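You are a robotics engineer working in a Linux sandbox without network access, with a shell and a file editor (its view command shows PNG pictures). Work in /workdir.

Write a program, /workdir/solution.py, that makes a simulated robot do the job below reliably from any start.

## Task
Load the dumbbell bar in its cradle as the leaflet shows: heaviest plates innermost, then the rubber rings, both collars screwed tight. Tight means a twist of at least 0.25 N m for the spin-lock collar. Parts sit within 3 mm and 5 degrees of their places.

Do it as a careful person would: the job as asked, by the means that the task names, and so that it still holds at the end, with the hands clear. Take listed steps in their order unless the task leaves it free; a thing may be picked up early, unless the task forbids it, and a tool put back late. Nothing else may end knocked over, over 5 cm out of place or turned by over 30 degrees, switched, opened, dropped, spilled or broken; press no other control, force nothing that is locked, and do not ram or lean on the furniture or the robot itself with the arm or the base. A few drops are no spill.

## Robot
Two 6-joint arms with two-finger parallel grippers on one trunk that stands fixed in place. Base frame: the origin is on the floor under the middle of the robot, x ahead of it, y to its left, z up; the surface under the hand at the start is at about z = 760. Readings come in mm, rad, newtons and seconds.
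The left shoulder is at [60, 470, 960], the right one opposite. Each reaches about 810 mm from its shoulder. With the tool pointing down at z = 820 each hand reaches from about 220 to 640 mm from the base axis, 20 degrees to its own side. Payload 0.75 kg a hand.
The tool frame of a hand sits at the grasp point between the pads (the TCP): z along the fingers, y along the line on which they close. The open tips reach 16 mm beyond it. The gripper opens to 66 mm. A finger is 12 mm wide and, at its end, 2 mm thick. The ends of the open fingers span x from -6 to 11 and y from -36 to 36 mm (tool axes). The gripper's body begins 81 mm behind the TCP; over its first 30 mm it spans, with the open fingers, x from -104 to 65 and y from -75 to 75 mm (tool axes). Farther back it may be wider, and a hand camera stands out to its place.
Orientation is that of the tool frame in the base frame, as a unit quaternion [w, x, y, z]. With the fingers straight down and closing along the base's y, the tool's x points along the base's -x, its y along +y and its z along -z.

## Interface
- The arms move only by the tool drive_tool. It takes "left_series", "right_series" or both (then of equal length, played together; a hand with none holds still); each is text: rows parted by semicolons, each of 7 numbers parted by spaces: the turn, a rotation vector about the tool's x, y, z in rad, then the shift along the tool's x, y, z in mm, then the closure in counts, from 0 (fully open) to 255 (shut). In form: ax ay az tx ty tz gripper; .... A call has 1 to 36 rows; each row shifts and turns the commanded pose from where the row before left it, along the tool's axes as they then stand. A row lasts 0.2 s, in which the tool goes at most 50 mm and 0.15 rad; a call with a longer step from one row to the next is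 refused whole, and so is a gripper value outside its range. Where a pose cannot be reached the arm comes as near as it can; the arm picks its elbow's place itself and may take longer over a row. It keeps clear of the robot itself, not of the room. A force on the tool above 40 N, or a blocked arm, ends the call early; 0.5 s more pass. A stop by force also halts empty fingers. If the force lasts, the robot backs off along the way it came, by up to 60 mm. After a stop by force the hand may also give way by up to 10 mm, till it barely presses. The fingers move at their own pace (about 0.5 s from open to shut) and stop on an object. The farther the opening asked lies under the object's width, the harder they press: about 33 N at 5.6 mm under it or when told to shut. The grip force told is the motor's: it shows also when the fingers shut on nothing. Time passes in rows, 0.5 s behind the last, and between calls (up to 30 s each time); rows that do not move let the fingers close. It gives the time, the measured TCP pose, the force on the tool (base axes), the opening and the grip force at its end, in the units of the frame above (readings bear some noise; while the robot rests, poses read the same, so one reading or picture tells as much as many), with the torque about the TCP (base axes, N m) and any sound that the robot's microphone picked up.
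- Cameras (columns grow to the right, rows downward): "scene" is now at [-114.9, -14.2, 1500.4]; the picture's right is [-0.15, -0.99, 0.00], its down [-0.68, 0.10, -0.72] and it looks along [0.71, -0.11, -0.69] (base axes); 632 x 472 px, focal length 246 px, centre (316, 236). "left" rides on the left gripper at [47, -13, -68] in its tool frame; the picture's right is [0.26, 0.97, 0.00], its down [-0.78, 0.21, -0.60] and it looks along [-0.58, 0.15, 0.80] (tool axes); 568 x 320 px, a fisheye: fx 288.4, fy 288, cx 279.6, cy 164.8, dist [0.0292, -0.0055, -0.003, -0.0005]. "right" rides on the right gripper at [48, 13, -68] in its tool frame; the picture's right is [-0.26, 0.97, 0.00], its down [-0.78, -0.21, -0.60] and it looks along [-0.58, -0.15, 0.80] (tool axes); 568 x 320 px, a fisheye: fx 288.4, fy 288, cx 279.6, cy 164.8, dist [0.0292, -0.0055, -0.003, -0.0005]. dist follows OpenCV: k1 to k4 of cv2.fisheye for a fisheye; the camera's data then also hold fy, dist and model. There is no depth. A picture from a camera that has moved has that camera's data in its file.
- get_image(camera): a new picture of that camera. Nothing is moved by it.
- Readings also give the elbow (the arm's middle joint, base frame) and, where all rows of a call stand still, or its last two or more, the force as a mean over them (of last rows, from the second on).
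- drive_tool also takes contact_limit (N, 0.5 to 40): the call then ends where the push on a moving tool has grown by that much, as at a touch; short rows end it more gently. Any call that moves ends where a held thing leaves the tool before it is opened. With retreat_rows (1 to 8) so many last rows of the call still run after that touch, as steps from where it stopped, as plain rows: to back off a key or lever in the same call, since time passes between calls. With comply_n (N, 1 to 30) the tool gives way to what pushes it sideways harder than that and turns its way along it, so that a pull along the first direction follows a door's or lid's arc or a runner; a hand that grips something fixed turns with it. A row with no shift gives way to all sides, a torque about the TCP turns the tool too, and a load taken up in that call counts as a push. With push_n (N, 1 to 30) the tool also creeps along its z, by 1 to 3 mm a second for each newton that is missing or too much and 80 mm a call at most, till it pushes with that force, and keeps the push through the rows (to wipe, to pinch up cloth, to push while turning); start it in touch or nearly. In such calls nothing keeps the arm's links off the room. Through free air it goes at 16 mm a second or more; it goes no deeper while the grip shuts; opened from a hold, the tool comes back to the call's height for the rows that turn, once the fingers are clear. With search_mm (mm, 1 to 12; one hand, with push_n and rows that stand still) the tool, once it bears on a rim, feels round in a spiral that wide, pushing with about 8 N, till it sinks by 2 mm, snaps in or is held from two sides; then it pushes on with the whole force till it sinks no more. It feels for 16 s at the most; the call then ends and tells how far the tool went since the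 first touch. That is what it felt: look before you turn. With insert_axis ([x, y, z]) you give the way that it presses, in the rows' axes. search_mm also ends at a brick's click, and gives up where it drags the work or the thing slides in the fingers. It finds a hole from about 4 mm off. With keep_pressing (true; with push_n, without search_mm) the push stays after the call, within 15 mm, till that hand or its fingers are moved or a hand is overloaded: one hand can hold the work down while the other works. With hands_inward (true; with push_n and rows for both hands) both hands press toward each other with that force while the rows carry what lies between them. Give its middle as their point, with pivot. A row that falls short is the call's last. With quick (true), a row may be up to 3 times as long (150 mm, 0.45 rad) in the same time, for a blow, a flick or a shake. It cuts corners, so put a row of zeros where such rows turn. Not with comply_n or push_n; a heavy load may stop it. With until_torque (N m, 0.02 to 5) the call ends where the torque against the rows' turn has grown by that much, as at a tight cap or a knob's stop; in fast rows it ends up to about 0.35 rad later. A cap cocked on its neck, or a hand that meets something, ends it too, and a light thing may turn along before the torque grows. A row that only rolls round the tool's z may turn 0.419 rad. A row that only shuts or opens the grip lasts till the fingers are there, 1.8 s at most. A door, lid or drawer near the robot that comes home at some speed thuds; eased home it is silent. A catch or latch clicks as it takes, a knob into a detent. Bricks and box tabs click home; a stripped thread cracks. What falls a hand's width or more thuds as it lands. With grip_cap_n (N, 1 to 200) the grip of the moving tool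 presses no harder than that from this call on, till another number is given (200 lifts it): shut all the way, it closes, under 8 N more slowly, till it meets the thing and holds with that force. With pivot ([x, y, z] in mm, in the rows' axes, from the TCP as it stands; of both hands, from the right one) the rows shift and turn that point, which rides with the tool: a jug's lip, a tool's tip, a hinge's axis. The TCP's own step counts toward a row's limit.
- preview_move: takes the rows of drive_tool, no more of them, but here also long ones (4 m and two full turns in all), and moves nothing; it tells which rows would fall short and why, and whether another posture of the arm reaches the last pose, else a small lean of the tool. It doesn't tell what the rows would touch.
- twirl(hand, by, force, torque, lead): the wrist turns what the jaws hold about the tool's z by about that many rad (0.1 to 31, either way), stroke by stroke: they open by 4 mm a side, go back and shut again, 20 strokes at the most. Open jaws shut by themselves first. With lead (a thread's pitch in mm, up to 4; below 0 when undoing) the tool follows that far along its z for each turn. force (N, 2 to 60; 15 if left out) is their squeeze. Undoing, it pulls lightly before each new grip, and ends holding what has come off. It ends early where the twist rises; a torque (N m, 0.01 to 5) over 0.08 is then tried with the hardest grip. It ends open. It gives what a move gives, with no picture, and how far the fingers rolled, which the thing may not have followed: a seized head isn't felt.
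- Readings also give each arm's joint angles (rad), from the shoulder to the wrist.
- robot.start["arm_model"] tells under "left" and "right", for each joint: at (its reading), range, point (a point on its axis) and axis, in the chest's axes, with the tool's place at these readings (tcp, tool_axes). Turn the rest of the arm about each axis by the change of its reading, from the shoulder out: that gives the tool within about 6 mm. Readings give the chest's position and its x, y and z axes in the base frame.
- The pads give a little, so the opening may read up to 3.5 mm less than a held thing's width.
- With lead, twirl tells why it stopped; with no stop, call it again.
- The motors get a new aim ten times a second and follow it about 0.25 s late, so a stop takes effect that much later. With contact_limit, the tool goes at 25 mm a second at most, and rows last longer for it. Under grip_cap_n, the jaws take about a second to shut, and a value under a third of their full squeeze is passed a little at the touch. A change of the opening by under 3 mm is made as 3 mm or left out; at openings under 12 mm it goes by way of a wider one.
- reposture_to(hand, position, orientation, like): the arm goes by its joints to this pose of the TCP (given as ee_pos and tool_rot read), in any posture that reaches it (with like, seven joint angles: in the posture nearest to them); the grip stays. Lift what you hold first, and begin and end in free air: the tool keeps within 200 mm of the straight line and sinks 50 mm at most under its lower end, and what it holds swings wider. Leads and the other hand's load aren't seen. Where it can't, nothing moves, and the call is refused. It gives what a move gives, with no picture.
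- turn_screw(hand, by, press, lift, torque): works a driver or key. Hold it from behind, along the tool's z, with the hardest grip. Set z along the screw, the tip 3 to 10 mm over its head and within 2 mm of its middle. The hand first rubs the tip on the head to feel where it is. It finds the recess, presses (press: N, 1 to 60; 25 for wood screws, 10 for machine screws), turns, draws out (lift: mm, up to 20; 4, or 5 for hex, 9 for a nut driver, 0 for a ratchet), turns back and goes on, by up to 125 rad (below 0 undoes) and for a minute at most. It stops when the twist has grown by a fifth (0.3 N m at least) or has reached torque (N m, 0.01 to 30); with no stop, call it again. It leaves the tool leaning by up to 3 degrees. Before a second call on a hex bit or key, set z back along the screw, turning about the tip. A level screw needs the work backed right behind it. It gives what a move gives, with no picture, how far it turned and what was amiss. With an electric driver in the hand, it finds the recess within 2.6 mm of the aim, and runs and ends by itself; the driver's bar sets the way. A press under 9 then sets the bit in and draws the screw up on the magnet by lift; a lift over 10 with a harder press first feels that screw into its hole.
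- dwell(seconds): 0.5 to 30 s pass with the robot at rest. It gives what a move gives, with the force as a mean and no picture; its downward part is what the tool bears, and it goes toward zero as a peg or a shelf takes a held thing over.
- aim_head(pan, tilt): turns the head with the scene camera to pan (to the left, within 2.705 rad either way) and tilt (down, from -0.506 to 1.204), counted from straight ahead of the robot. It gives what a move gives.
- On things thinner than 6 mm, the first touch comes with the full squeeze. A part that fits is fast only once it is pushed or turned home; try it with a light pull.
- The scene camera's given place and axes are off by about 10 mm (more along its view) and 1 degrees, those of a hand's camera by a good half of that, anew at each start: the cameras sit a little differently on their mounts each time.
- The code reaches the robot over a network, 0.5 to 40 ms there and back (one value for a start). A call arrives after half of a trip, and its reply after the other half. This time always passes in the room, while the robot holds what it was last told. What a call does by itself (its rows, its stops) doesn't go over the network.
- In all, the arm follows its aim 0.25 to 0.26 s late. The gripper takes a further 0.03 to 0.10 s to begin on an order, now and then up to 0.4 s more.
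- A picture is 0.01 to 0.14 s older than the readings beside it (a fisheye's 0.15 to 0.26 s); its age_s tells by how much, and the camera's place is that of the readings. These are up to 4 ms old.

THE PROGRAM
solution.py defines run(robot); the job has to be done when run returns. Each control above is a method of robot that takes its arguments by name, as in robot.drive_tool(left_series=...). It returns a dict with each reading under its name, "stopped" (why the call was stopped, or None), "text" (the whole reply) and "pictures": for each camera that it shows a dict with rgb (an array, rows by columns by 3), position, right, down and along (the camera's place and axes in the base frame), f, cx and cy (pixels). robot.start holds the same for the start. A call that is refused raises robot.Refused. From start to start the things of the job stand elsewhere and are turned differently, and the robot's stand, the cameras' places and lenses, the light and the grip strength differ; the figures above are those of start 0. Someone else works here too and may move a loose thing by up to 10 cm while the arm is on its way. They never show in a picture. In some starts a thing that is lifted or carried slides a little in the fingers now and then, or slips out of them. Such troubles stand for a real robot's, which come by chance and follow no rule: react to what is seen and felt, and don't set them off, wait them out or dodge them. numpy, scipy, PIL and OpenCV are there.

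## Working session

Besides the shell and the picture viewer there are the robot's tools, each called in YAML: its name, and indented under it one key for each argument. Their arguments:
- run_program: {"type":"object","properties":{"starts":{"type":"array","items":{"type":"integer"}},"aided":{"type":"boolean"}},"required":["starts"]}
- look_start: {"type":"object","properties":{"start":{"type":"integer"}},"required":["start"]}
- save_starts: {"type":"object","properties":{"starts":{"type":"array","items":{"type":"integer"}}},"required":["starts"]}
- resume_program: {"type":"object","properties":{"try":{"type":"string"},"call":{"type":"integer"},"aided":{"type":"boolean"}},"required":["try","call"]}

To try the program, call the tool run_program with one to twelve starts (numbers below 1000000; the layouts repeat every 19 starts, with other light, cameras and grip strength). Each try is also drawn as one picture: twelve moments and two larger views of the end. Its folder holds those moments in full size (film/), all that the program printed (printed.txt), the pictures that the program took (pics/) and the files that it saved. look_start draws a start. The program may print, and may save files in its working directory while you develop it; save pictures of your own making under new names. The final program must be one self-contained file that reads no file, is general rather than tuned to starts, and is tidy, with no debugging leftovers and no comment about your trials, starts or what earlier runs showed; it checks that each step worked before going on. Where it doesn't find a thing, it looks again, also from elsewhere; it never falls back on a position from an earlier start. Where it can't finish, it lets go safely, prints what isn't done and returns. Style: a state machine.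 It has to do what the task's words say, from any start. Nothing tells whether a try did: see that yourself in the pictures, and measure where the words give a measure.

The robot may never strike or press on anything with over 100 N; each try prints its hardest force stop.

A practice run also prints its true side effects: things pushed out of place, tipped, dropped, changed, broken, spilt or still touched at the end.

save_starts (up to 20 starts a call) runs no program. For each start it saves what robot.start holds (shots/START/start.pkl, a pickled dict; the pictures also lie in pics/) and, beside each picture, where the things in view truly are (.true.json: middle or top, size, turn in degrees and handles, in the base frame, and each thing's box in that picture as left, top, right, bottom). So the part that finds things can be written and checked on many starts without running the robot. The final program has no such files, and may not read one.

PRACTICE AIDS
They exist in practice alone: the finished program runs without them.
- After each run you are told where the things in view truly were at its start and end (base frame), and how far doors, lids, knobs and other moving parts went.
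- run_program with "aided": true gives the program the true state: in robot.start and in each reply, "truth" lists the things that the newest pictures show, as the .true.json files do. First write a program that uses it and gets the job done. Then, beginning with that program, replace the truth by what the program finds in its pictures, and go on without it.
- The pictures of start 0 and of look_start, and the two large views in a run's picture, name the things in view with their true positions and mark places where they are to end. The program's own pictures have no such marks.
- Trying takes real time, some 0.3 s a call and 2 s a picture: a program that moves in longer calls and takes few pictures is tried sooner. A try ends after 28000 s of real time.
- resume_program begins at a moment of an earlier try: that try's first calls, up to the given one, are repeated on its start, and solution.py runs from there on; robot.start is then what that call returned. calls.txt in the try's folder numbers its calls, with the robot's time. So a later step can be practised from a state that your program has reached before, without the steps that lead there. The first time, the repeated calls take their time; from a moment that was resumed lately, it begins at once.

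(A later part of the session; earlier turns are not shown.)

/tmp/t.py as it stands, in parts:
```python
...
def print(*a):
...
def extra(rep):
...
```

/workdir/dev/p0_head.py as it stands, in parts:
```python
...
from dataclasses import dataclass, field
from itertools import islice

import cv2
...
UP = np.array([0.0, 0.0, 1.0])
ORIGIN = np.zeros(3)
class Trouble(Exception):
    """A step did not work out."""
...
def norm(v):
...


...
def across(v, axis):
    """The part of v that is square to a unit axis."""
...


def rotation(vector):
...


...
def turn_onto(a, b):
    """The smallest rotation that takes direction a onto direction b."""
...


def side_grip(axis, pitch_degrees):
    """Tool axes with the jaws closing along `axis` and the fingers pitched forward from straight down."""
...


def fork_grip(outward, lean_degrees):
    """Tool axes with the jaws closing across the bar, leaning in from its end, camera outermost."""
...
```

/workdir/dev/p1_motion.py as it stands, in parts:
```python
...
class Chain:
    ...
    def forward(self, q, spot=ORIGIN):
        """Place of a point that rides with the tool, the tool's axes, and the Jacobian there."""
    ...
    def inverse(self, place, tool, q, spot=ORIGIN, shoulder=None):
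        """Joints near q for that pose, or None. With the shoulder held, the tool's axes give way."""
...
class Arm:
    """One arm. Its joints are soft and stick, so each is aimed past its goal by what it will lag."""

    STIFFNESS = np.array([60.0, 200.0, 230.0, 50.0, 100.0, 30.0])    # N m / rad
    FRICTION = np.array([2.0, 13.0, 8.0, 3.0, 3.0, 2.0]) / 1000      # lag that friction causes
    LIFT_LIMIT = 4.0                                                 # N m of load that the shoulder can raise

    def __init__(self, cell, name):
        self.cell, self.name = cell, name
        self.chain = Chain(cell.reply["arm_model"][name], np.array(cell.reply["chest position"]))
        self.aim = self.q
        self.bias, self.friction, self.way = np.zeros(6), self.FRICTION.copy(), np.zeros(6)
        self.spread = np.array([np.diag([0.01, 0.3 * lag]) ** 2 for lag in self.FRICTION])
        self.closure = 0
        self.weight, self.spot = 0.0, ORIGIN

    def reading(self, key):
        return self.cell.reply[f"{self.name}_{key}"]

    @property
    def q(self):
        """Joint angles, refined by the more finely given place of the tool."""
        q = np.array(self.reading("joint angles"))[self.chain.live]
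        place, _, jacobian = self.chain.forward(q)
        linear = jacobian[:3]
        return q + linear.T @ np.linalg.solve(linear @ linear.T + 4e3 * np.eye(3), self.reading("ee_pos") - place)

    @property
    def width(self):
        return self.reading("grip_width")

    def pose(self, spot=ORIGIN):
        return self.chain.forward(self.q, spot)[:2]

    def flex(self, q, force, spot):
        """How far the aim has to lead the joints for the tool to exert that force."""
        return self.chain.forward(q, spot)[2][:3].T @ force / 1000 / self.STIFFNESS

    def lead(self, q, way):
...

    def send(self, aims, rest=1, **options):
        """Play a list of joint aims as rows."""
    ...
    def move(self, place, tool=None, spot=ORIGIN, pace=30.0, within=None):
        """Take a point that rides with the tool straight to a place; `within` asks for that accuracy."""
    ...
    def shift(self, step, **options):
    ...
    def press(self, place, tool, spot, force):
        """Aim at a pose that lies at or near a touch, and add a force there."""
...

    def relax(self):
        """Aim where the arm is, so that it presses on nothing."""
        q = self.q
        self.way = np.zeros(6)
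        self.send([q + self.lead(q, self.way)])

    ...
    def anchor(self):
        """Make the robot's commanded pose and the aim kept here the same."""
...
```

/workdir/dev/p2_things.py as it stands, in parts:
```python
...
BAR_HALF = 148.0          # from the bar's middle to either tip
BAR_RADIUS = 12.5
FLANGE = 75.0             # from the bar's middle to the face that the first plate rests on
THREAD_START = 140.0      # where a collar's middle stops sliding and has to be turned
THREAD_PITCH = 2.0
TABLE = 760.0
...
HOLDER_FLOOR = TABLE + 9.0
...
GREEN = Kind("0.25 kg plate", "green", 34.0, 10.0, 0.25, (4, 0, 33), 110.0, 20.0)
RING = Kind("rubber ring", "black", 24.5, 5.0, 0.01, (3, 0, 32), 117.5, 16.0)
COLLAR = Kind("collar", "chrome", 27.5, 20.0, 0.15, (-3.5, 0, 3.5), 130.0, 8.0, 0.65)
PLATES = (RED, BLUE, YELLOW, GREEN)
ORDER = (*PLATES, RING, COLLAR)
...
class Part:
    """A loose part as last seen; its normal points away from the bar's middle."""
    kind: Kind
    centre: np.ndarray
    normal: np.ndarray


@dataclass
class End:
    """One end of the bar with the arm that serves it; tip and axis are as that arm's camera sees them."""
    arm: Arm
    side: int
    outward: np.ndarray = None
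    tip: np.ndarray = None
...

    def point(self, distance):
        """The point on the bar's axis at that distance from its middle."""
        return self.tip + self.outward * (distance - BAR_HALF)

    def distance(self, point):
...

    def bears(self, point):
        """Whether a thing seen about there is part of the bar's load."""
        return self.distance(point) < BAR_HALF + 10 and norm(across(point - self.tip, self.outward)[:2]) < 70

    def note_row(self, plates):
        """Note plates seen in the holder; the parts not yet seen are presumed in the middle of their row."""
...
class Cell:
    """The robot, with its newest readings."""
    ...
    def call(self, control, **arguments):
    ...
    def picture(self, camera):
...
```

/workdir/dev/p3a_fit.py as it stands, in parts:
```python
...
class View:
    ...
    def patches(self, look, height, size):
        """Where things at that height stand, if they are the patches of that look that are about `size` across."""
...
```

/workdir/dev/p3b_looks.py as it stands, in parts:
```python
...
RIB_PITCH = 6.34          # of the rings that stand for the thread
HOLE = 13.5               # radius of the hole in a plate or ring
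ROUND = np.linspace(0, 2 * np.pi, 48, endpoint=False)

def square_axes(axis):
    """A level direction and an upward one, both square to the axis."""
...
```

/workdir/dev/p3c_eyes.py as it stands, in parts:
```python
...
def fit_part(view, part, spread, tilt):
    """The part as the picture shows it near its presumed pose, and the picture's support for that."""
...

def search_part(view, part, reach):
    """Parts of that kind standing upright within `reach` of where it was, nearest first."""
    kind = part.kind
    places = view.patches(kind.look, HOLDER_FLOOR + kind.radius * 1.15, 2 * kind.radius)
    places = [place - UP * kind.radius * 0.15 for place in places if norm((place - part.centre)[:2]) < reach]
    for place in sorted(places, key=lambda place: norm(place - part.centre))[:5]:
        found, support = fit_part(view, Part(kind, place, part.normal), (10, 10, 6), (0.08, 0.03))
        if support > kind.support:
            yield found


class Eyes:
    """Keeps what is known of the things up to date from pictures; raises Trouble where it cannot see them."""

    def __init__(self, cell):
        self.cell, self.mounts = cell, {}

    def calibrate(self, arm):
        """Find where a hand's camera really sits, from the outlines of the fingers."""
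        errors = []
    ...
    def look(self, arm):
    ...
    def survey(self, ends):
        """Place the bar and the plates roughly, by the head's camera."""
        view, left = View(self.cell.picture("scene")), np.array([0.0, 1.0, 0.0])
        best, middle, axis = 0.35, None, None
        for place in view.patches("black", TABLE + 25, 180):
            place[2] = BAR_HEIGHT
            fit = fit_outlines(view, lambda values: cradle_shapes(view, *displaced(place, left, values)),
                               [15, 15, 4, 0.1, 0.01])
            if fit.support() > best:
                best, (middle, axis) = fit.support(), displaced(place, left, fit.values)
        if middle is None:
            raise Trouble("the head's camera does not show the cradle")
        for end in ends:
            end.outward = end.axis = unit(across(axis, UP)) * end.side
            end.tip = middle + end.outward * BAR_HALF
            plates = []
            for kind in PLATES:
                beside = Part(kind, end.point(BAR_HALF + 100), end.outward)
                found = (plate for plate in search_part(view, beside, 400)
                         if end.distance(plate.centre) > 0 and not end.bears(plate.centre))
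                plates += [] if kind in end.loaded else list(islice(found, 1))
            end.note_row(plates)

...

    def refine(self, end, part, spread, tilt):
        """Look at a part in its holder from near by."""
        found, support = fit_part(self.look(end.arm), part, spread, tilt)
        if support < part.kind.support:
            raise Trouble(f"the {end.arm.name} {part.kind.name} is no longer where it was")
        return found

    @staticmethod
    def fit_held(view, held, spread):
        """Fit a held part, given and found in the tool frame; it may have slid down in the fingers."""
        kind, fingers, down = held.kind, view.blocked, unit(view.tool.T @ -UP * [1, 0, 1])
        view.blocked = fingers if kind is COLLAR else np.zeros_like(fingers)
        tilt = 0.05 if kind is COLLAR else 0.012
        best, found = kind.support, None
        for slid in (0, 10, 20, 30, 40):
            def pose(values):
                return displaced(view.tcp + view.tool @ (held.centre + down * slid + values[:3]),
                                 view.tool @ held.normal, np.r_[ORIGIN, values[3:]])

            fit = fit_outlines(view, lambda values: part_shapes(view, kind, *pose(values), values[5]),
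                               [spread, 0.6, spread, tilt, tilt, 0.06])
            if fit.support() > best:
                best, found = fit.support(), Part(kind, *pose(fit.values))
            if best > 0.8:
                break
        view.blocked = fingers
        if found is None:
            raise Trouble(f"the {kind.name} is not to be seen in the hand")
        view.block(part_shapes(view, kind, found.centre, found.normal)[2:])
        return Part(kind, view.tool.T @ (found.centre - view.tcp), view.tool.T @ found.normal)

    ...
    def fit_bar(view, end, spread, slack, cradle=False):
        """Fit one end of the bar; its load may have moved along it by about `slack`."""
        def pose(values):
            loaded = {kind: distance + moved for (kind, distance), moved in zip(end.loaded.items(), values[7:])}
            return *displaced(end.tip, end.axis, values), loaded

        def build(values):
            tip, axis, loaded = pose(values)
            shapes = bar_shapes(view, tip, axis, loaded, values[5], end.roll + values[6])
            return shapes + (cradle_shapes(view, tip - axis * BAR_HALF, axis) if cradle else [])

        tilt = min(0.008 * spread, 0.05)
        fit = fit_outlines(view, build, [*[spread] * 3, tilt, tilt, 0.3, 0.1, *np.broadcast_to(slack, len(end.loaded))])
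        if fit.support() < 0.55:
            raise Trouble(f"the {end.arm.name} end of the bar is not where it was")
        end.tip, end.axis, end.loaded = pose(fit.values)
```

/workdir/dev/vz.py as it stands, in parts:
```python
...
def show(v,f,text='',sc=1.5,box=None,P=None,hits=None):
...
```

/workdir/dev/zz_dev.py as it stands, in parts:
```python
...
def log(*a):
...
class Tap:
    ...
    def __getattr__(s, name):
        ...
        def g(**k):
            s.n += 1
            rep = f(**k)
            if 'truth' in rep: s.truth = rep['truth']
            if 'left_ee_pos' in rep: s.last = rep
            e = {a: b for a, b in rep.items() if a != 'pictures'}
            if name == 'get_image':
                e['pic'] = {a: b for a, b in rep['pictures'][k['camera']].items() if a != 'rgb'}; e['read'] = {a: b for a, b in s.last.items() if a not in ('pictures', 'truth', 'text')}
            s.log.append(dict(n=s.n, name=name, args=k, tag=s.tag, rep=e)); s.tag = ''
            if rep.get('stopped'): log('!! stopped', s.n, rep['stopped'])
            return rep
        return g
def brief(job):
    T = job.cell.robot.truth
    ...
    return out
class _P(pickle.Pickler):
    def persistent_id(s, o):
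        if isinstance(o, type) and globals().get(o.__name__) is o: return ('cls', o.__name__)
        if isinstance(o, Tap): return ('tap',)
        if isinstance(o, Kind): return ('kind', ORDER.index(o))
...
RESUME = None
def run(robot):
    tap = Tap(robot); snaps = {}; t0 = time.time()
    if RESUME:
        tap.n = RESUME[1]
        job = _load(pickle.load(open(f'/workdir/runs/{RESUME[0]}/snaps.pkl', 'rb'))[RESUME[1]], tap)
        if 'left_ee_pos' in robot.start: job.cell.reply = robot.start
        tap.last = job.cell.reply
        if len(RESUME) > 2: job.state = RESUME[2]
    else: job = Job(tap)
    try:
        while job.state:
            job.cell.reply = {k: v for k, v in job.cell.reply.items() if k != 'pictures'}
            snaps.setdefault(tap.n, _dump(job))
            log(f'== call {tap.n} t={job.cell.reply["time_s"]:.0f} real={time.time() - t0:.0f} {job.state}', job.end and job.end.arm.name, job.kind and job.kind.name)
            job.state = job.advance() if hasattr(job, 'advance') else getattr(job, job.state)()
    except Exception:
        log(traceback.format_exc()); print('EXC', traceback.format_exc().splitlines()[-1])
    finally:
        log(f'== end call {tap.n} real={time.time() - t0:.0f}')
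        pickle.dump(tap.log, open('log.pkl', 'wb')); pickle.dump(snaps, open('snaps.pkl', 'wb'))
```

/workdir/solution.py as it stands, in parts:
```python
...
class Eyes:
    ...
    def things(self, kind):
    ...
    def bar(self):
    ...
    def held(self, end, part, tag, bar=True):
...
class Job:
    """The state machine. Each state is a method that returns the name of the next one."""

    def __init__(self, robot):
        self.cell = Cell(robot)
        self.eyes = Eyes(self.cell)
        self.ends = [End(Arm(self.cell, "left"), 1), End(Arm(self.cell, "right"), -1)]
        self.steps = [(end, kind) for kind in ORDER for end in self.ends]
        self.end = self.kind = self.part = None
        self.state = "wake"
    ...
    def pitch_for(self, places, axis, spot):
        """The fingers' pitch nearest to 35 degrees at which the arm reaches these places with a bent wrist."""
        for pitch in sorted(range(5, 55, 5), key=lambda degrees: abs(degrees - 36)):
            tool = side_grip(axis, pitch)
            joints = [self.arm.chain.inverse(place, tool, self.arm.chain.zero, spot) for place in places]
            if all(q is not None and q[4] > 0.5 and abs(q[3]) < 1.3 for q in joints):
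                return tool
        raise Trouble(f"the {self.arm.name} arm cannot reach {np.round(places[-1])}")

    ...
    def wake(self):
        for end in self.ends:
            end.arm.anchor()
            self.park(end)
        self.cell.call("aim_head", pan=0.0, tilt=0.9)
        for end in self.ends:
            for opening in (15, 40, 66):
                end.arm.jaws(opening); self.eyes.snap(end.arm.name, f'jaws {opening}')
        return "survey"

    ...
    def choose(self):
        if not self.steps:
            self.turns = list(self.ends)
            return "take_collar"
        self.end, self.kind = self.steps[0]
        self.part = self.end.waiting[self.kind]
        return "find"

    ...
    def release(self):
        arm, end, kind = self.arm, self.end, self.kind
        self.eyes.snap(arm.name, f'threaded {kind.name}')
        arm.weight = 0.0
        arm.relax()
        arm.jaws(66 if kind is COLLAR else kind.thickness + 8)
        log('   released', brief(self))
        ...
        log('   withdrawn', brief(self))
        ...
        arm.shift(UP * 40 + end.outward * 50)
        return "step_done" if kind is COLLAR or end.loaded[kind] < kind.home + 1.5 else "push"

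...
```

```bash
cd /workdir/dev; python3 - <<'E'
s=open('p1_motion.py').read()
s=s.replace("np.array([60.0, 200.0, 230.0, 50.0, 100.0, 30.0])    #","np.array([60.0, 200.0, 230.0, 50.0, 100.0, 9.5])     #")
s=s.replace("np.array([2.0, 13.0, 8.0, 3.0, 3.0, 2.0])","np.array([2.0, 13.0, 8.0, 3.0, 3.0, 5.0])")
s=s.replace('''    def relax(self):''','''    def roll(self, q, angle, force):
        """Roll the tool about its z from the joints q while pushing; gives the twist that it then exerts."""
        _, tool, jacobian = self.chain.forward(q)
        self.way = np.r_[np.zeros(5), np.sign(jacobian[3:, 5] @ tool[:, 2])]
        self.send([q + self.way * angle + self.lead(q, self.way) + self.flex(q, force, ORIGIN)], rest=0)
        return -self.reading("moment") @ tool[:, 2]

    def relax(self):''')
s=s.replace('return -self.reading("moment") @ tool[:, 2]','return -tool[:, 2] @ self.reading("moment")')
open('p1_motion.py','w').write(s)

s=open('p2_things.py').read()
s=s.replace("130.0, 8.0, 0.65)","130.0, 8.0, 0.56)").replace("117.5, 16.0)","117.5, 16.0, 0.6)")
s=s.replace('''    """A loose part as last seen; its normal points away from the bar's middle."""
    kind: Kind
    centre: np.ndarray
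    normal: np.ndarray
''','''    """A loose part as last seen; its normal points away from the bar's middle."""
    kind: Kind
    centre: np.ndarray
    normal: np.ndarray

    def well_held(self):
        """Whether a part given in the tool frame is held surely and with its hole free."""
        x, _, z = self.centre
        fingertips = np.hypot(max(abs(x - 3) - 5, 0), z - 16)
        return (norm(self.centre - self.kind.spot) < 10
                and (self.kind is COLLAR or HOLE < fingertips < self.kind.radius - 3))
''')
s=s.replace("BAR_RADIUS = 12.5\n","BAR_RADIUS = 12.5\nHOLE = 13.5               # radius of the hole in a plate or ring\n")
s=s.replace('''    def point(self, distance):''','''    @property
    def outermost(self):
        return next(reversed(self.loaded), None)

    @property
    def slack(self):
        """How far the outermost part is from home."""
        return self.loaded[self.outermost] - self.outermost.home if self.loaded else 0.0

    def point(self, distance):''')
open('p2_things.py','w').write(s)
s=open('p3b_looks.py').read()
s=s.replace("HOLE = 13.5               # radius of the hole in a plate or ring\n","")
open('p3b_looks.py','w').write(s)

s=open('p3c_eyes.py').read()
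old=s[s.index("def search_part"):s.index("class Eyes")]
new='''def search_part(view, end, part, reach):
    """The part of that kind that stands upright in this end's holder within `reach` of where it was, or None."""
    kind = part.kind
    places = [place for place in view.patches(kind.look, HOLDER_FLOOR + kind.radius, 2 * kind.radius)
              if norm((place - part.centre)[:2]) < reach and end.distance(place) > 0 and not end.bears(place)]
    places.sort(key=lambda place: norm(place - part.centre))
    if kind is COLLAR:
        places = [place + part.normal * along for place in places[:3] for along in (0, 15)]
    fits = [fit_part(view, Part(kind, place, part.normal), (9, 9, 6), (0.08, 0.03)) for place in places[:6]]
    found, support = max(fits, key=lambda fit: fit[1], default=(None, 0.0))
    return found if support > kind.support else None


'''
s=s.replace(old,new)
old=s[s.index("            plates = []\n"):s.index("    def refine(")]
new='''            plates = [search_part(view, end, Part(kind, end.point(BAR_HALF + 100), end.outward), 400)
                      for kind in PLATES if kind not in end.loaded]
            end.note_row([plate for plate in plates if plate])

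    def find(self, end, part):
        """Look for a part in its holder from afar; gives None if it does not show."""
        return search_part(self.look(end.arm), end, part, 190)

'''
s=s.replace(old,new)
s=s.replace("best, found = kind.support, None","best, found = 0.45, None").replace("            if best > 0.8:","            if best > 0.52:")
s=s.replace('''        if fit.support() < 0.55:
            raise Trouble(f"the {end.arm.name} end of the bar is not where it was")
        end.tip, end.axis, end.loaded = pose(fit.values)
''','''        if fit.support() < 0.5:
            raise Trouble(f"the {end.arm.name} end of the bar is not where it was")
        end.tip, end.axis, end.loaded = pose(fit.values)
        return fit
''')
open('p3c_eyes.py','w').write(s)
s=open('p0_head.py').read()
s=s.replace("from itertools import islice\n","")
open('p0_head.py','w').write(s)
E
cat > p4_job.py <<'E'


# ---------------------------------------------------------------- the job

FINGERTIPS = np.array([-1.8, 0.0, 16.0])    # the edge that leads when both fingers push
GAP = 4.0                 # between a part and the bar's tip before it is fed on
PLAY = 0.8                # left between plates; the collar takes it up
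STROKE = 2 * np.pi / 3    # two lobes of the collar
SNUG, TIGHT = 0.2, 0.45   # N m as read, which includes about 0.1 N m of the wrist's own friction
TRIES = 6                 # troubles borne in one step


class Job:
    """The state machine. Each state is a method that returns the name of the next one."""

    def __init__(self, robot):
        self.cell = Cell(robot)
        self.eyes = Eyes(self.cell)
        self.ends = [End(Arm(self.cell, "left"), 1), End(Arm(self.cell, "right"), -1)]
        self.steps = [(end, kind) for kind in ORDER for end in self.ends]
        self.end, self.kind = self.steps[0]
        self.held = None      # the part in the hand, in the tool frame
        self.line = None      # where its middle is fed from, and the tool's axes for that
        self.troubles, self.trouble = 0, None
        self.state = "wake"

    def advance(self):
        try:
            return getattr(self, self.state)()
        except Trouble as trouble:
            self.troubles, self.trouble = self.troubles + 1, trouble
            print(f"Trouble in {self.state}: {trouble}")
            return "recover" if self.troubles <= TRIES else "give_up"

    @property
    def arm(self):
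        return self.end.arm

    @property
    def part(self):
        """The step's part as last seen in its holder."""
        if self.kind not in self.end.waiting:
            raise Trouble(f"the {self.arm.name} holder has not been found")
        return self.end.waiting[self.kind]

    # -- moves that several states share

    def pitch_for(self, places, axis, spot, best=36):
        """The side grip, with the pitch nearest to `best`, in which the arm reaches these places with a bent wrist."""
        for pitch in sorted(range(5, 55, 5), key=lambda degrees: abs(degrees - best)):
            tool = side_grip(axis, pitch)
            joints = [self.arm.chain.inverse(place, tool, self.arm.chain.zero, spot) for place in places]
            if all(q is not None and q[4] > 0.5 and abs(q[3]) < 1.3 for q in joints):
                return tool
        raise Trouble(f"the {self.arm.name} arm cannot reach {np.round(places[-1])}")

    @staticmethod
    def rise(arm):
        """Take an empty hand up above all the things."""
        missing = TABLE + 200 - arm.pose()[0][2]
        if missing > 10:
            arm.shift(UP * missing)

    def park(self, end):
        self.rise(end.arm)
        place = np.array([300.0, end.side * 400.0, TABLE + 300])
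        if norm(end.arm.pose()[0] - place) > 30:
            end.arm.move(place, side_grip(np.array([0.0, 1.0, 0.0]), 0), pace=38)

    def slide(self, spot, tool, origin, direction, length, force, most):
        """Push from origin till `length` is covered or `most` newtons move nothing; gives the way covered."""
        arm, step = self.arm, 3.0
        covered = (arm.pose(spot)[0] - origin) @ direction
        for _ in range(50):
            if covered > length - 0.5 or force > most:
                break
            step = min(step, length - covered, max(length - covered - 2.0, 1.0))
            arm.press(origin + direction * (covered + step), tool, spot, direction * max(force, 0.01))
            before, covered = covered, (arm.pose(spot)[0] - origin) @ direction
            gain = covered - before
            if gain < max(0.8, 0.5 * step):
                force += max(1.0, 0.35 * force)
            elif gain > step + 2.0:
                force = max(force - 1.0, 0.0)
            step = float(np.clip(gain * 1.5, 0.5, 7.0))
        return covered

    def feel_in(self, origin, tool):
        """Rub the held part round on the bar's tip till it sinks on; gives the origin of the line on which it did."""
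        arm, inward = self.arm, -self.end.outward
        ahead = np.cross(inward, UP)
        arm.press(origin + inward * (GAP + 1.0), tool, arm.spot, inward * 0.01)
        for count in range(22):
            radius, angle = 1.05 * np.sqrt(max(count - 1, 0)), 2.4 * count
            line = origin + radius * (ahead * np.cos(angle) + UP * np.sin(angle))
            covered = (arm.pose(arm.spot)[0] - origin) @ inward
            arm.press(line + inward * (covered + 1.5), tool, arm.spot, inward * (1.5 if count < 2 else 3.0))
            way = arm.pose(arm.spot)[0] - origin
            if way @ inward > GAP + 5.5:
                return origin + across(way, inward)
        raise Trouble(f"the {self.kind.name} does not go onto the bar")

    def check_hold(self):
        """Feel and see how the part sits in the fingers; gives the picture."""
        if not self.gripping():
            raise Trouble(f"the {self.kind.name} has left the fingers")
        view = self.eyes.look(self.arm)
        self.held = self.eyes.fit_held(view, self.held)
        self.arm.spot = self.held.centre
        if not self.held.well_held():
            raise Trouble(f"the {self.kind.name} has slid in the fingers")
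        return view

    def gripping(self):
        low, high = (44, 57) if self.kind is COLLAR else (self.kind.thickness - 3.5, self.kind.thickness + 3)
        return low < self.arm.width < high

    def let_go(self):
        """Open the fingers and draw them back the way they came."""
        arm, kind = self.arm, self.kind
        arm.weight, arm.spot, self.held = 0.0, ORIGIN, None
        arm.relax()
        arm.jaws(66 if kind is COLLAR else max(kind.thickness + 8, arm.width))
        arm.shift(-arm.pose()[1][:, 2] * (kind.radius + 25), pace=15)

    def see_bar(self, spread, slack, cradle=False):
        """Look at the bar's end with an empty hand, and check that its outermost part is on it."""
        end = self.end
        fit = self.eyes.fit_bar(self.eyes.look(self.arm), end, spread, slack, cradle)
        if end.loaded and fit.support(end.outermost.look) < 0.35:
            raise Trouble(f"the {end.outermost.name} does not show on the bar")

    # -- states: finding the way about

    def wake(self):
        for end in self.ends:
            end.arm.anchor()
            self.park(end)
            self.eyes.calibrate(end.arm)
        return "survey"

    def survey(self):
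        pan, tilt = ((0.0, 0.8), (0.0, 0.65), (0.3, 0.8), (-0.3, 0.8), (0.0, 1.0))[self.troubles % 5]
        self.cell.call("aim_head", pan=pan, tilt=tilt)
        self.eyes.survey(self.ends)
        return "sight_bar"

    def sight_bar(self):
        arm, end = self.arm, self.end
        arm.jaws(66, wait=False)
        arm.move(end.point(BAR_HALF + 50) + UP * 105, fork_grip(end.outward, 10 + 5 * (self.troubles % 3)), pace=38)
        self.see_bar(12.0, 3.0, cradle=True)
        if end.outermost is COLLAR:
            return "take_collar"
        return "push" if self.kind in end.loaded or end.slack > 4.5 else "find"

    def find(self):
        arm, end, kind = self.arm, self.end, self.kind
        arm.jaws(66, wait=False)
        for along in (0, 0, 70, -70):
            centre, normal = self.part.centre + self.part.normal * along, self.part.normal
            height = TABLE + 200 - centre[2]
            if kind is COLLAR:
                arm.move(centre + UP * height + normal * 80, fork_grip(normal, 15), pace=38)
            else:
                axis = rotation(UP * -end.side * np.radians(25 + 10 * (self.troubles % 2))) @ normal * end.side
                place = centre + height * (UP - 0.65 * np.cross(axis, UP))
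                arm.move(place, self.pitch_for([place], axis, ORIGIN, best=10), pace=38)
            found = self.eyes.find(end, self.part)
            if found:
                end.waiting[kind] = found
                if norm(found.centre - centre) < 45:
                    return "grasp"
        raise Trouble(f"the {arm.name} {kind.name} is not to be seen")

    # -- states: fetching a part

    def grasp(self):
        arm, end, kind = self.arm, self.end, self.kind
        spot = np.array(kind.spot, float)
        if kind is COLLAR:
            hover, near = spot + [5, 0, 70], spot + [3, 0, 8]
            tool = fork_grip(self.part.normal, 30)
        else:
            hover, near = np.array([-5.0, end.side * 18.0, kind.radius + 50]), spot + [0, 0, 5]
            tool = self.pitch_for([self.part.centre], self.part.normal * end.side, spot)
            arm.jaws(kind.thickness + 28, wait=False)
        normal = tool.T @ self.part.normal
        arm.move(self.part.centre, tool, hover)
        end.waiting[kind] = self.eyes.refine(end, self.part, 6.0, 0.04)
        tool = turn_onto(tool @ normal, self.part.normal) @ tool
        if kind is not COLLAR:
            arm.move(self.part.centre, tool, np.array([spot[0] - 8, 0, kind.radius + 28]), pace=15)
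        arm.move(self.part.centre, tool, near, pace=12)
        end.waiting[kind] = self.eyes.refine(end, self.part, 2.0, 0.015)
        arm.move(self.part.centre, tool, spot, pace=8, within=1.2)
        arm.jaws(0)
        if not self.gripping():
            raise Trouble(f"the fingers missed the {kind.name}")
        self.held = Part(kind, spot, normal)
        return "lift"

    def lift(self):
        arm = self.arm
        arm.weight, arm.spot = self.kind.mass * 9.81, self.held.centre
        arm.shift(UP * 25, pace=8)
        self.check_hold()
        return "carry"

    def carry(self):
        arm, end, kind = self.arm, self.end, self.kind
        goal = end.point(BAR_HALF + kind.thickness / 2 + 40)
        if kind is COLLAR:
            tool = fork_grip(end.outward, 30)
        else:
            tool = self.pitch_for([goal, end.point(BAR_HALF - 25)], end.outward * end.side, arm.spot)
        self.travel(goal + UP * 4, tool)
        return "aim"

    def travel(self, goal, tool):
        """Carry the held part over the holder's rail and round the bar's tip, and lower it to a place."""
        arm, end = self.arm, self.end
        at = arm.pose(arm.spot)[0]
        if norm((goal - at)[:2]) > 60:
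            height = HOLDER_FLOOR + self.kind.radius + 100
            beyond = max(end.distance(goal), end.distance(at))
            corners = [place + end.outward * (beyond - end.distance(place)) for place in (at, goal)]
            for place, axes in ((at, None), (corners[0], None), (corners[1], tool), (goal, tool)):
                place = across(place, UP) + UP * height
                if norm(place - arm.pose(arm.spot)[0]) > 12:
                    arm.move(place, axes, arm.spot, pace=22)
        arm.move(goal, tool, arm.spot, pace=18)

    # -- states: putting it on the bar

    def aim(self):
        arm, end, kind = self.arm, self.end, self.kind
        for gap, spread, above in ((18.0, 9.0, 1.5), (GAP, 2.4, 0.0), (GAP, 2.0, 0.0)):
            self.eyes.fit_bar(self.check_hold(), end, spread, 1.0)
            at, tool = arm.pose(arm.spot)
            tool = turn_onto(tool @ self.held.normal, end.axis) @ tool
            along = (at - end.tip) @ end.axis
            origin = at - across(at - end.tip, end.axis) + end.outward * (gap + kind.thickness / 2 - along)
            self.line = origin, tool
            if norm(origin - at) > 1.0:
                arm.move(origin + UP * above, tool, arm.spot, pace=8, within=None if above else 1.0)
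        return "thread"

    def thread(self):
        arm, end, kind = self.arm, self.end, self.kind
        origin, tool = self.line
        start = BAR_HALF + kind.thickness / 2 + GAP
        length = start - kind.home - kind.short
        while arm.chain.inverse(origin - end.outward * (length + 10), tool, arm.q, arm.spot) is None and length > 20:
            length -= 3
        covered = self.slide(arm.spot, tool, self.feel_in(origin, tool), -end.outward, length, 1.0, 6.0)
        arm.relax()
        if start - covered > BAR_HALF - 4.5:
            raise Trouble(f"the {kind.name} does not go far enough onto the bar")
        end.loaded[kind], end.roll = start - covered, 0.0
        self.let_go()
        if kind is COLLAR:
            return "sight_bar"
        arm.shift(UP * 40 + end.outward * 50)
        return "push"

    def push(self):
        """Push the outermost part home with both fingertips astride the bar."""
        arm, end = self.arm, self.end
        kind, tool = end.outermost, fork_grip(end.outward, 45)
        arm.jaws(min(50, 1.6 * kind.radius), wait=False)
        arm.move(end.point(BAR_HALF + 45) + UP * 70, tool, FINGERTIPS)
        for attempt in range(4):
            arm.move(end.point(BAR_HALF + 25) + UP * 15, tool, FINGERTIPS, pace=20)
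            self.see_bar(2.4 if attempt else 7.0, 3.0)
            if end.slack < PLAY + 1.0 + 0.4 * attempt:
                break
            if attempt == 3:
                raise Trouble(f"the {kind.name} stays {end.slack:.0f} mm from its place")
            tool = fork_grip(end.axis, 45)
            origin = end.point(end.loaded[kind] + kind.thickness / 2 + 5) + UP * 4
            arm.move(origin, tool, FINGERTIPS, pace=10, within=2)
            weight = sum(other.mass * 9.81 for other, distance in end.loaded.items() if distance > other.home + 2.5)
            covered = self.slide(FINGERTIPS, tool, origin, -end.outward, 5 + end.slack - PLAY, 1.5,
                                 3 + 0.35 * weight + 2 * attempt)
            end.loaded[kind] -= max(covered - 5, 0)
            end.close_up()
        arm.shift(UP * 95 + end.outward * 20)
        return "step_done" if self.kind in end.loaded else "find"

    # -- states: screwing a collar

    def take_collar(self):
        arm, end = self.arm, self.end
        arm.move(end.point(BAR_HALF + 65) + UP * 100, fork_grip(end.outward, 45))
        arm.move(end.point(BAR_HALF + 65) + UP * 30, fork_grip(end.outward, 75), pace=15)
        arm.move(end.point(BAR_HALF + 40) + UP * 3, fork_grip(end.outward, 90), pace=10, within=2)
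        self.see_bar(9.0, 1.5)
        arm.move(end.point(end.loaded[COLLAR] + 30), fork_grip(end.axis, 90), pace=8, within=1.5)
        self.see_bar(2.4, 1.0)
        return "screw"

    def screw(self):
        arm, end = self.arm, self.end
        first = rotation([0, 0, -STROKE if end.side > 0 else 0.0])
        for stroke in range(24):
            arm.move(end.point(end.loaded[COLLAR] + 11), fork_grip(end.axis, 90) @ first, pace=8, within=1.0)
            if stroke % 3 == 0:
                self.see_bar(1.5, 1.0)
                arm.move(end.point(end.loaded[COLLAR] + 11), fork_grip(end.axis, 90) @ first, within=1.0)
            arm.jaws(0)
            if not self.gripping():
                raise Trouble("the fingers missed the collar")
            twist = self.turn_collar()
            arm.relax()
            arm.jaws(66)
            if twist >= TIGHT:
                self.see_bar(1.5, 1.0)
                if end.slack > 2.5:
                    raise Trouble(f"the collar is stiff {end.slack:.0f} mm from its place")
                arm.shift(end.outward * 55, pace=12)
                arm.move(end.point(BAR_HALF + 65) + UP * 30, fork_grip(end.outward, 75), pace=15)
                arm.move(end.point(BAR_HALF + 65) + UP * 110, fork_grip(end.outward, 45))
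                return "step_done"
        raise Trouble("the collar does not come tight")

    def turn_collar(self):
        """One stroke with the collar in the fingers, ended early once it is tight; gives the last twist."""
        arm, end = self.arm, self.end
        q, angle, twist = arm.q, 0.0, 0.0
        while angle < STROKE - 1e-6 and twist < TIGHT:
            angle = min(angle + (STROKE / 6 if twist < SNUG else STROKE / 15), STROKE)
            twist = arm.roll(q, angle, -end.outward * 2.5)
        level, upward = square_axes(end.axis)
        jaws = arm.pose()[1][:, 1]
        end.roll = np.arctan2(jaws @ upward, jaws @ level)
        end.loaded[COLLAR] = max(end.loaded[COLLAR] - THREAD_PITCH * angle / (2 * np.pi), COLLAR.home)
        end.close_up()
        return twist

    # -- states: ending a step, well or not

    def step_done(self):
        self.park(self.end)
        self.steps.pop(0)
        self.troubles = 0
        if not self.steps:
            print("Done: the bar is loaded and both collars are tight.")
            return None
        self.end, self.kind = self.steps[0]
        return "sight_bar"

    def recover(self):
        arm, end = self.arm, self.end
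        if self.held and self.gripping():
            self.back_off()
            return "carry" if self.held.well_held() and self.troubles % 3 else "put_back"
        if arm.pose()[0][2] < TABLE + 185:
            self.let_go()
        arm.weight, arm.spot, self.held = 0.0, ORIGIN, None
        self.park(end)
        arm.anchor()
        return "survey" if len(self.eyes.mounts) == len(self.ends) else "wake"

    def back_off(self):
        """Draw the held part off the bar, if it is on it or at its tip."""
        arm, end = self.arm, self.end
        at = arm.pose(arm.spot)[0]
        missing = BAR_HALF + self.kind.thickness / 2 + 30 - end.distance(at)
        if missing > 0 and norm(across(at - end.tip, end.outward)) < 40:
            arm.shift(end.outward * missing, pace=8)

    def put_back(self):
        """Stand the held part in its slot again."""
        arm, slot = self.arm, self.part
        tool = turn_onto(arm.pose()[1] @ self.held.normal, slot.normal) @ arm.pose()[1]
        if norm((arm.pose(arm.spot)[0] - slot.centre)[:2]) > 15:
            self.travel(slot.centre + UP * 50, tool)
        for aside in (0, 2, -2, 4, -4):
            height = (arm.pose(arm.spot)[0] - slot.centre)[2]
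            origin = slot.centre + slot.normal * aside + UP * height
            if self.slide(arm.spot, tool, origin, -UP, height + 2, 1.0, 8.0) > height - 4:
                break
        self.let_go()
        self.rise(arm)
        return "find" if self.troubles <= TRIES else "give_up"

    def give_up(self):
        if self.troubles <= TRIES + 2:
            self.troubles += 1
            if self.held and self.gripping():
                self.back_off()
                return "put_back"
            if self.arm.pose()[0][2] < TABLE + 185:
                self.let_go()
            self.park(self.end)
        print(f"Stopped, as {self.trouble}. Not done: "
              + ", ".join(f"{end.arm.name} {kind.name}" for end, kind in self.steps))
        return None


def run(robot):
    job = Job(robot)
    while job.state:
        job.state = job.advance()
E
python3 - <<'E'
s=open('p2_things.py').read()
s=s.replace('''    def bears(self''','''    def close_up(self):
        """Where the outermost part has been pushed against others, these have gone along."""
        limit = np.inf
        for kind in reversed(self.loaded):
            self.loaded[kind] = max(min(self.loaded[kind], limit - kind.thickness / 2), kind.home)
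            limit = self.loaded[kind] - kind.thickness / 2

    def bears(self''')
open('p2_things.py','w').write(s)
s=open('p3c_eyes.py').read()
s=s.replace("def fit_held(view, held, spread):","def fit_held(view, held):").replace("[spread, 0.6, spread, tilt, tilt, 0.06]","[3.0, 0.6, 3.0, tilt, tilt, 0.06]").replace("for slid in (0, 10, 20, 30, 40):","for slid in (0, 8, 16, 24, 32):")
open('p3c_eyes.py','w').write(s)

s=open('zz_dev.py').read()
s=s.replace("class _P(pickle.Pickler):",'''DEBUG = None
FITS = []
_fo = fit_outlines
def fit_outlines(view, build, spread):
    f = _fo(view, build, spread); FITS.append(f); return f
def sup(f): return f'{f.support():.2f}/{len(f.hits)} ' + ' '.join(f'{l[:3]}{f.support(l):.2f}' for l in sorted(set(f.looks)))
def tpart(kind, p):
    T = JOB.cell.robot.truth or []; name = {RING: 'rubber ring', COLLAR: 'spin-lock collar'}.get(kind, 'change plate')
    c = [np.array(t['centre']) for t in T if t['name'] == name and abs(t['size'][0] - 2 * kind.radius) < 2]
    return min(c, key=lambda c: norm(c - p)) if c else np.full(3, np.nan)
def tbar(end):
    b = [t for t in JOB.cell.robot.truth or [] if t['name'] == 'dumbbell bar']
    if not b: return np.full(3, np.nan), np.full(3, np.nan)
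    a = np.radians(b[0]['yaw']); u = np.array([np.cos(a), np.sin(a), 0]); u *= np.sign(u[1]) * end.side
    return np.array(b[0]['centre']), u
def wrap(cls, name, after, static=False):
    f = getattr(cls, name)
    def g(*a, **k):
        FITS.clear(); r = None
        try: r = f(*a, **k); return r
        finally:
            try: after(r, *a)
            except Exception: log(traceback.format_exc())
    setattr(cls, name, staticmethod(g) if static else g)
def _part(nm): return lambda r, s, end, part, *a: log(f'   {nm} #{JOB.cell.robot.n}', 'NONE' if r is None else f'moved {r.centre - part.centre} err {r.centre - tpart(r.kind, r.centre)} n {r.normal * 57}', '|', ' ; '.join(sup(f) for f in FITS))
wrap(Eyes, 'find', _part('find')); wrap(Eyes, 'refine', _part('refine'))
wrap(Eyes, 'fit_held', lambda r, view, held: log(f'   held #{JOB.cell.robot.n} w={JOB.arm.width}', 'NONE' if r is None else f'{r.centre} n {(r.normal - held.normal) * 57} err {view.tcp + view.tool @ r.centre - tpart(r.kind, view.tcp)}', '|', ' ; '.join(sup(f) for f in FITS)), True)
def _bar(r, view, end, *a):
    B, u = tbar(end); f = FITS[-1]
    log(f'   bar #{JOB.cell.robot.n} {"NONE " if r is None else ""}moved {f.values[:3]} err {end.tip - B - u * BAR_HALF} ax {end.axis * 57} slack', np.array([d - k.home for k, d in end.loaded.items()]), 'true', np.array([(tpart(k, end.point(d)) - B) @ u - k.home for k, d in end.loaded.items()]), '|', sup(f))
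wrap(Eyes, 'fit_bar', _bar, True)
wrap(Eyes, 'survey', lambda r, s, ends: log('   survey', [(e.tip, e.outward * 57, {k.look: p.centre for k, p in e.waiting.items()}) for e in ends if e.tip is not None]))
wrap(Eyes, 'calibrate', lambda r, s, arm: log('   calib', [(f.values[:3], sup(f)) for f in FITS]))
wrap(Arm, 'press', lambda r, s, place, tool, spot, force: log(f'      press #{JOB.cell.robot.n} f={norm(force):.1f} d={JOB.end.distance(s.pose(spot)[0]):.1f} miss={s.pose(spot)[0] - place}', brief(JOB)))
wrap(Arm, 'roll', lambda r, s, q, angle, force: (r is None or r > 0.17 or angle > 2.09) and log(f'      roll #{JOB.cell.robot.n} {angle * 57.3:.0f} w={s.width} twist={r if r is None else round(r, 2)} lag={(s.aim - s.q)[5] * 1000:.0f} F={s.reading("ft_force")}', brief(JOB)))
class _P(pickle.Pickler):''')
s=s.replace("    tap = Tap(robot); snaps = {}","    global JOB\n    tap = Tap(robot); snaps = {}")
s=s.replace("    else: job = Job(tap)\n","    else: job = Job(tap)\n    JOB = job\n")
s=s.replace("            job.state = job.advance() if hasattr(job, 'advance') else getattr(job, job.state)()","            tap.tag = f'{job.state} {job.kind.name}'; job.state = job.advance()\n            if job.state in ('recover', 'give_up'): log('!! TROUBLE', job.trouble, brief(job))")
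s=s.replace("tag=s.tag, rep=e)); s.tag = ''","tag=s.tag, rep=e))")
s=s.replace("            if rep.get('stopped'): log('!! stopped', s.n, rep['stopped'])","            if rep.get('stopped'): log('!! stopped', s.n, rep['stopped'])\n            for l in rep.get('text', '').split('\\n'):\n                if 'sound' in l.lower() or 'heard' in l.lower(): log('!! sound', s.n, l)")
s=s.replace("open('log.pkl', 'wb'));","open('log.pkl', 'wb')); pickle.dump(job.eyes.mounts, open('mounts.pkl', 'wb'));")
open('zz_dev.py','w').write(s)
E
cat > mk.sh <<'E'
#!/bin/bash
# mk.sh dev|final [RESUME tuple] [extra.py]
cd /workdir/dev
cat p0_head.py p1_motion.py p2_things.py p3a_fit.py p3b_looks.py p3c_eyes.py p4_job.py | grep -v "DEBUG" > ../solution.py
[ "$1" = dev ] && cat zz_dev.py $3 >> ../solution.py
[ -n "$2" ] && echo "RESUME = $2" >> ../solution.py
python3 -m py_compile ../solution.py; python3 -m pyflakes ../solution.py 2>/dev/null | head
E
./mk.sh dev; wc ../solution.py; nproc
```

```text
 1380  8116 66959 ../solution.py
2
```

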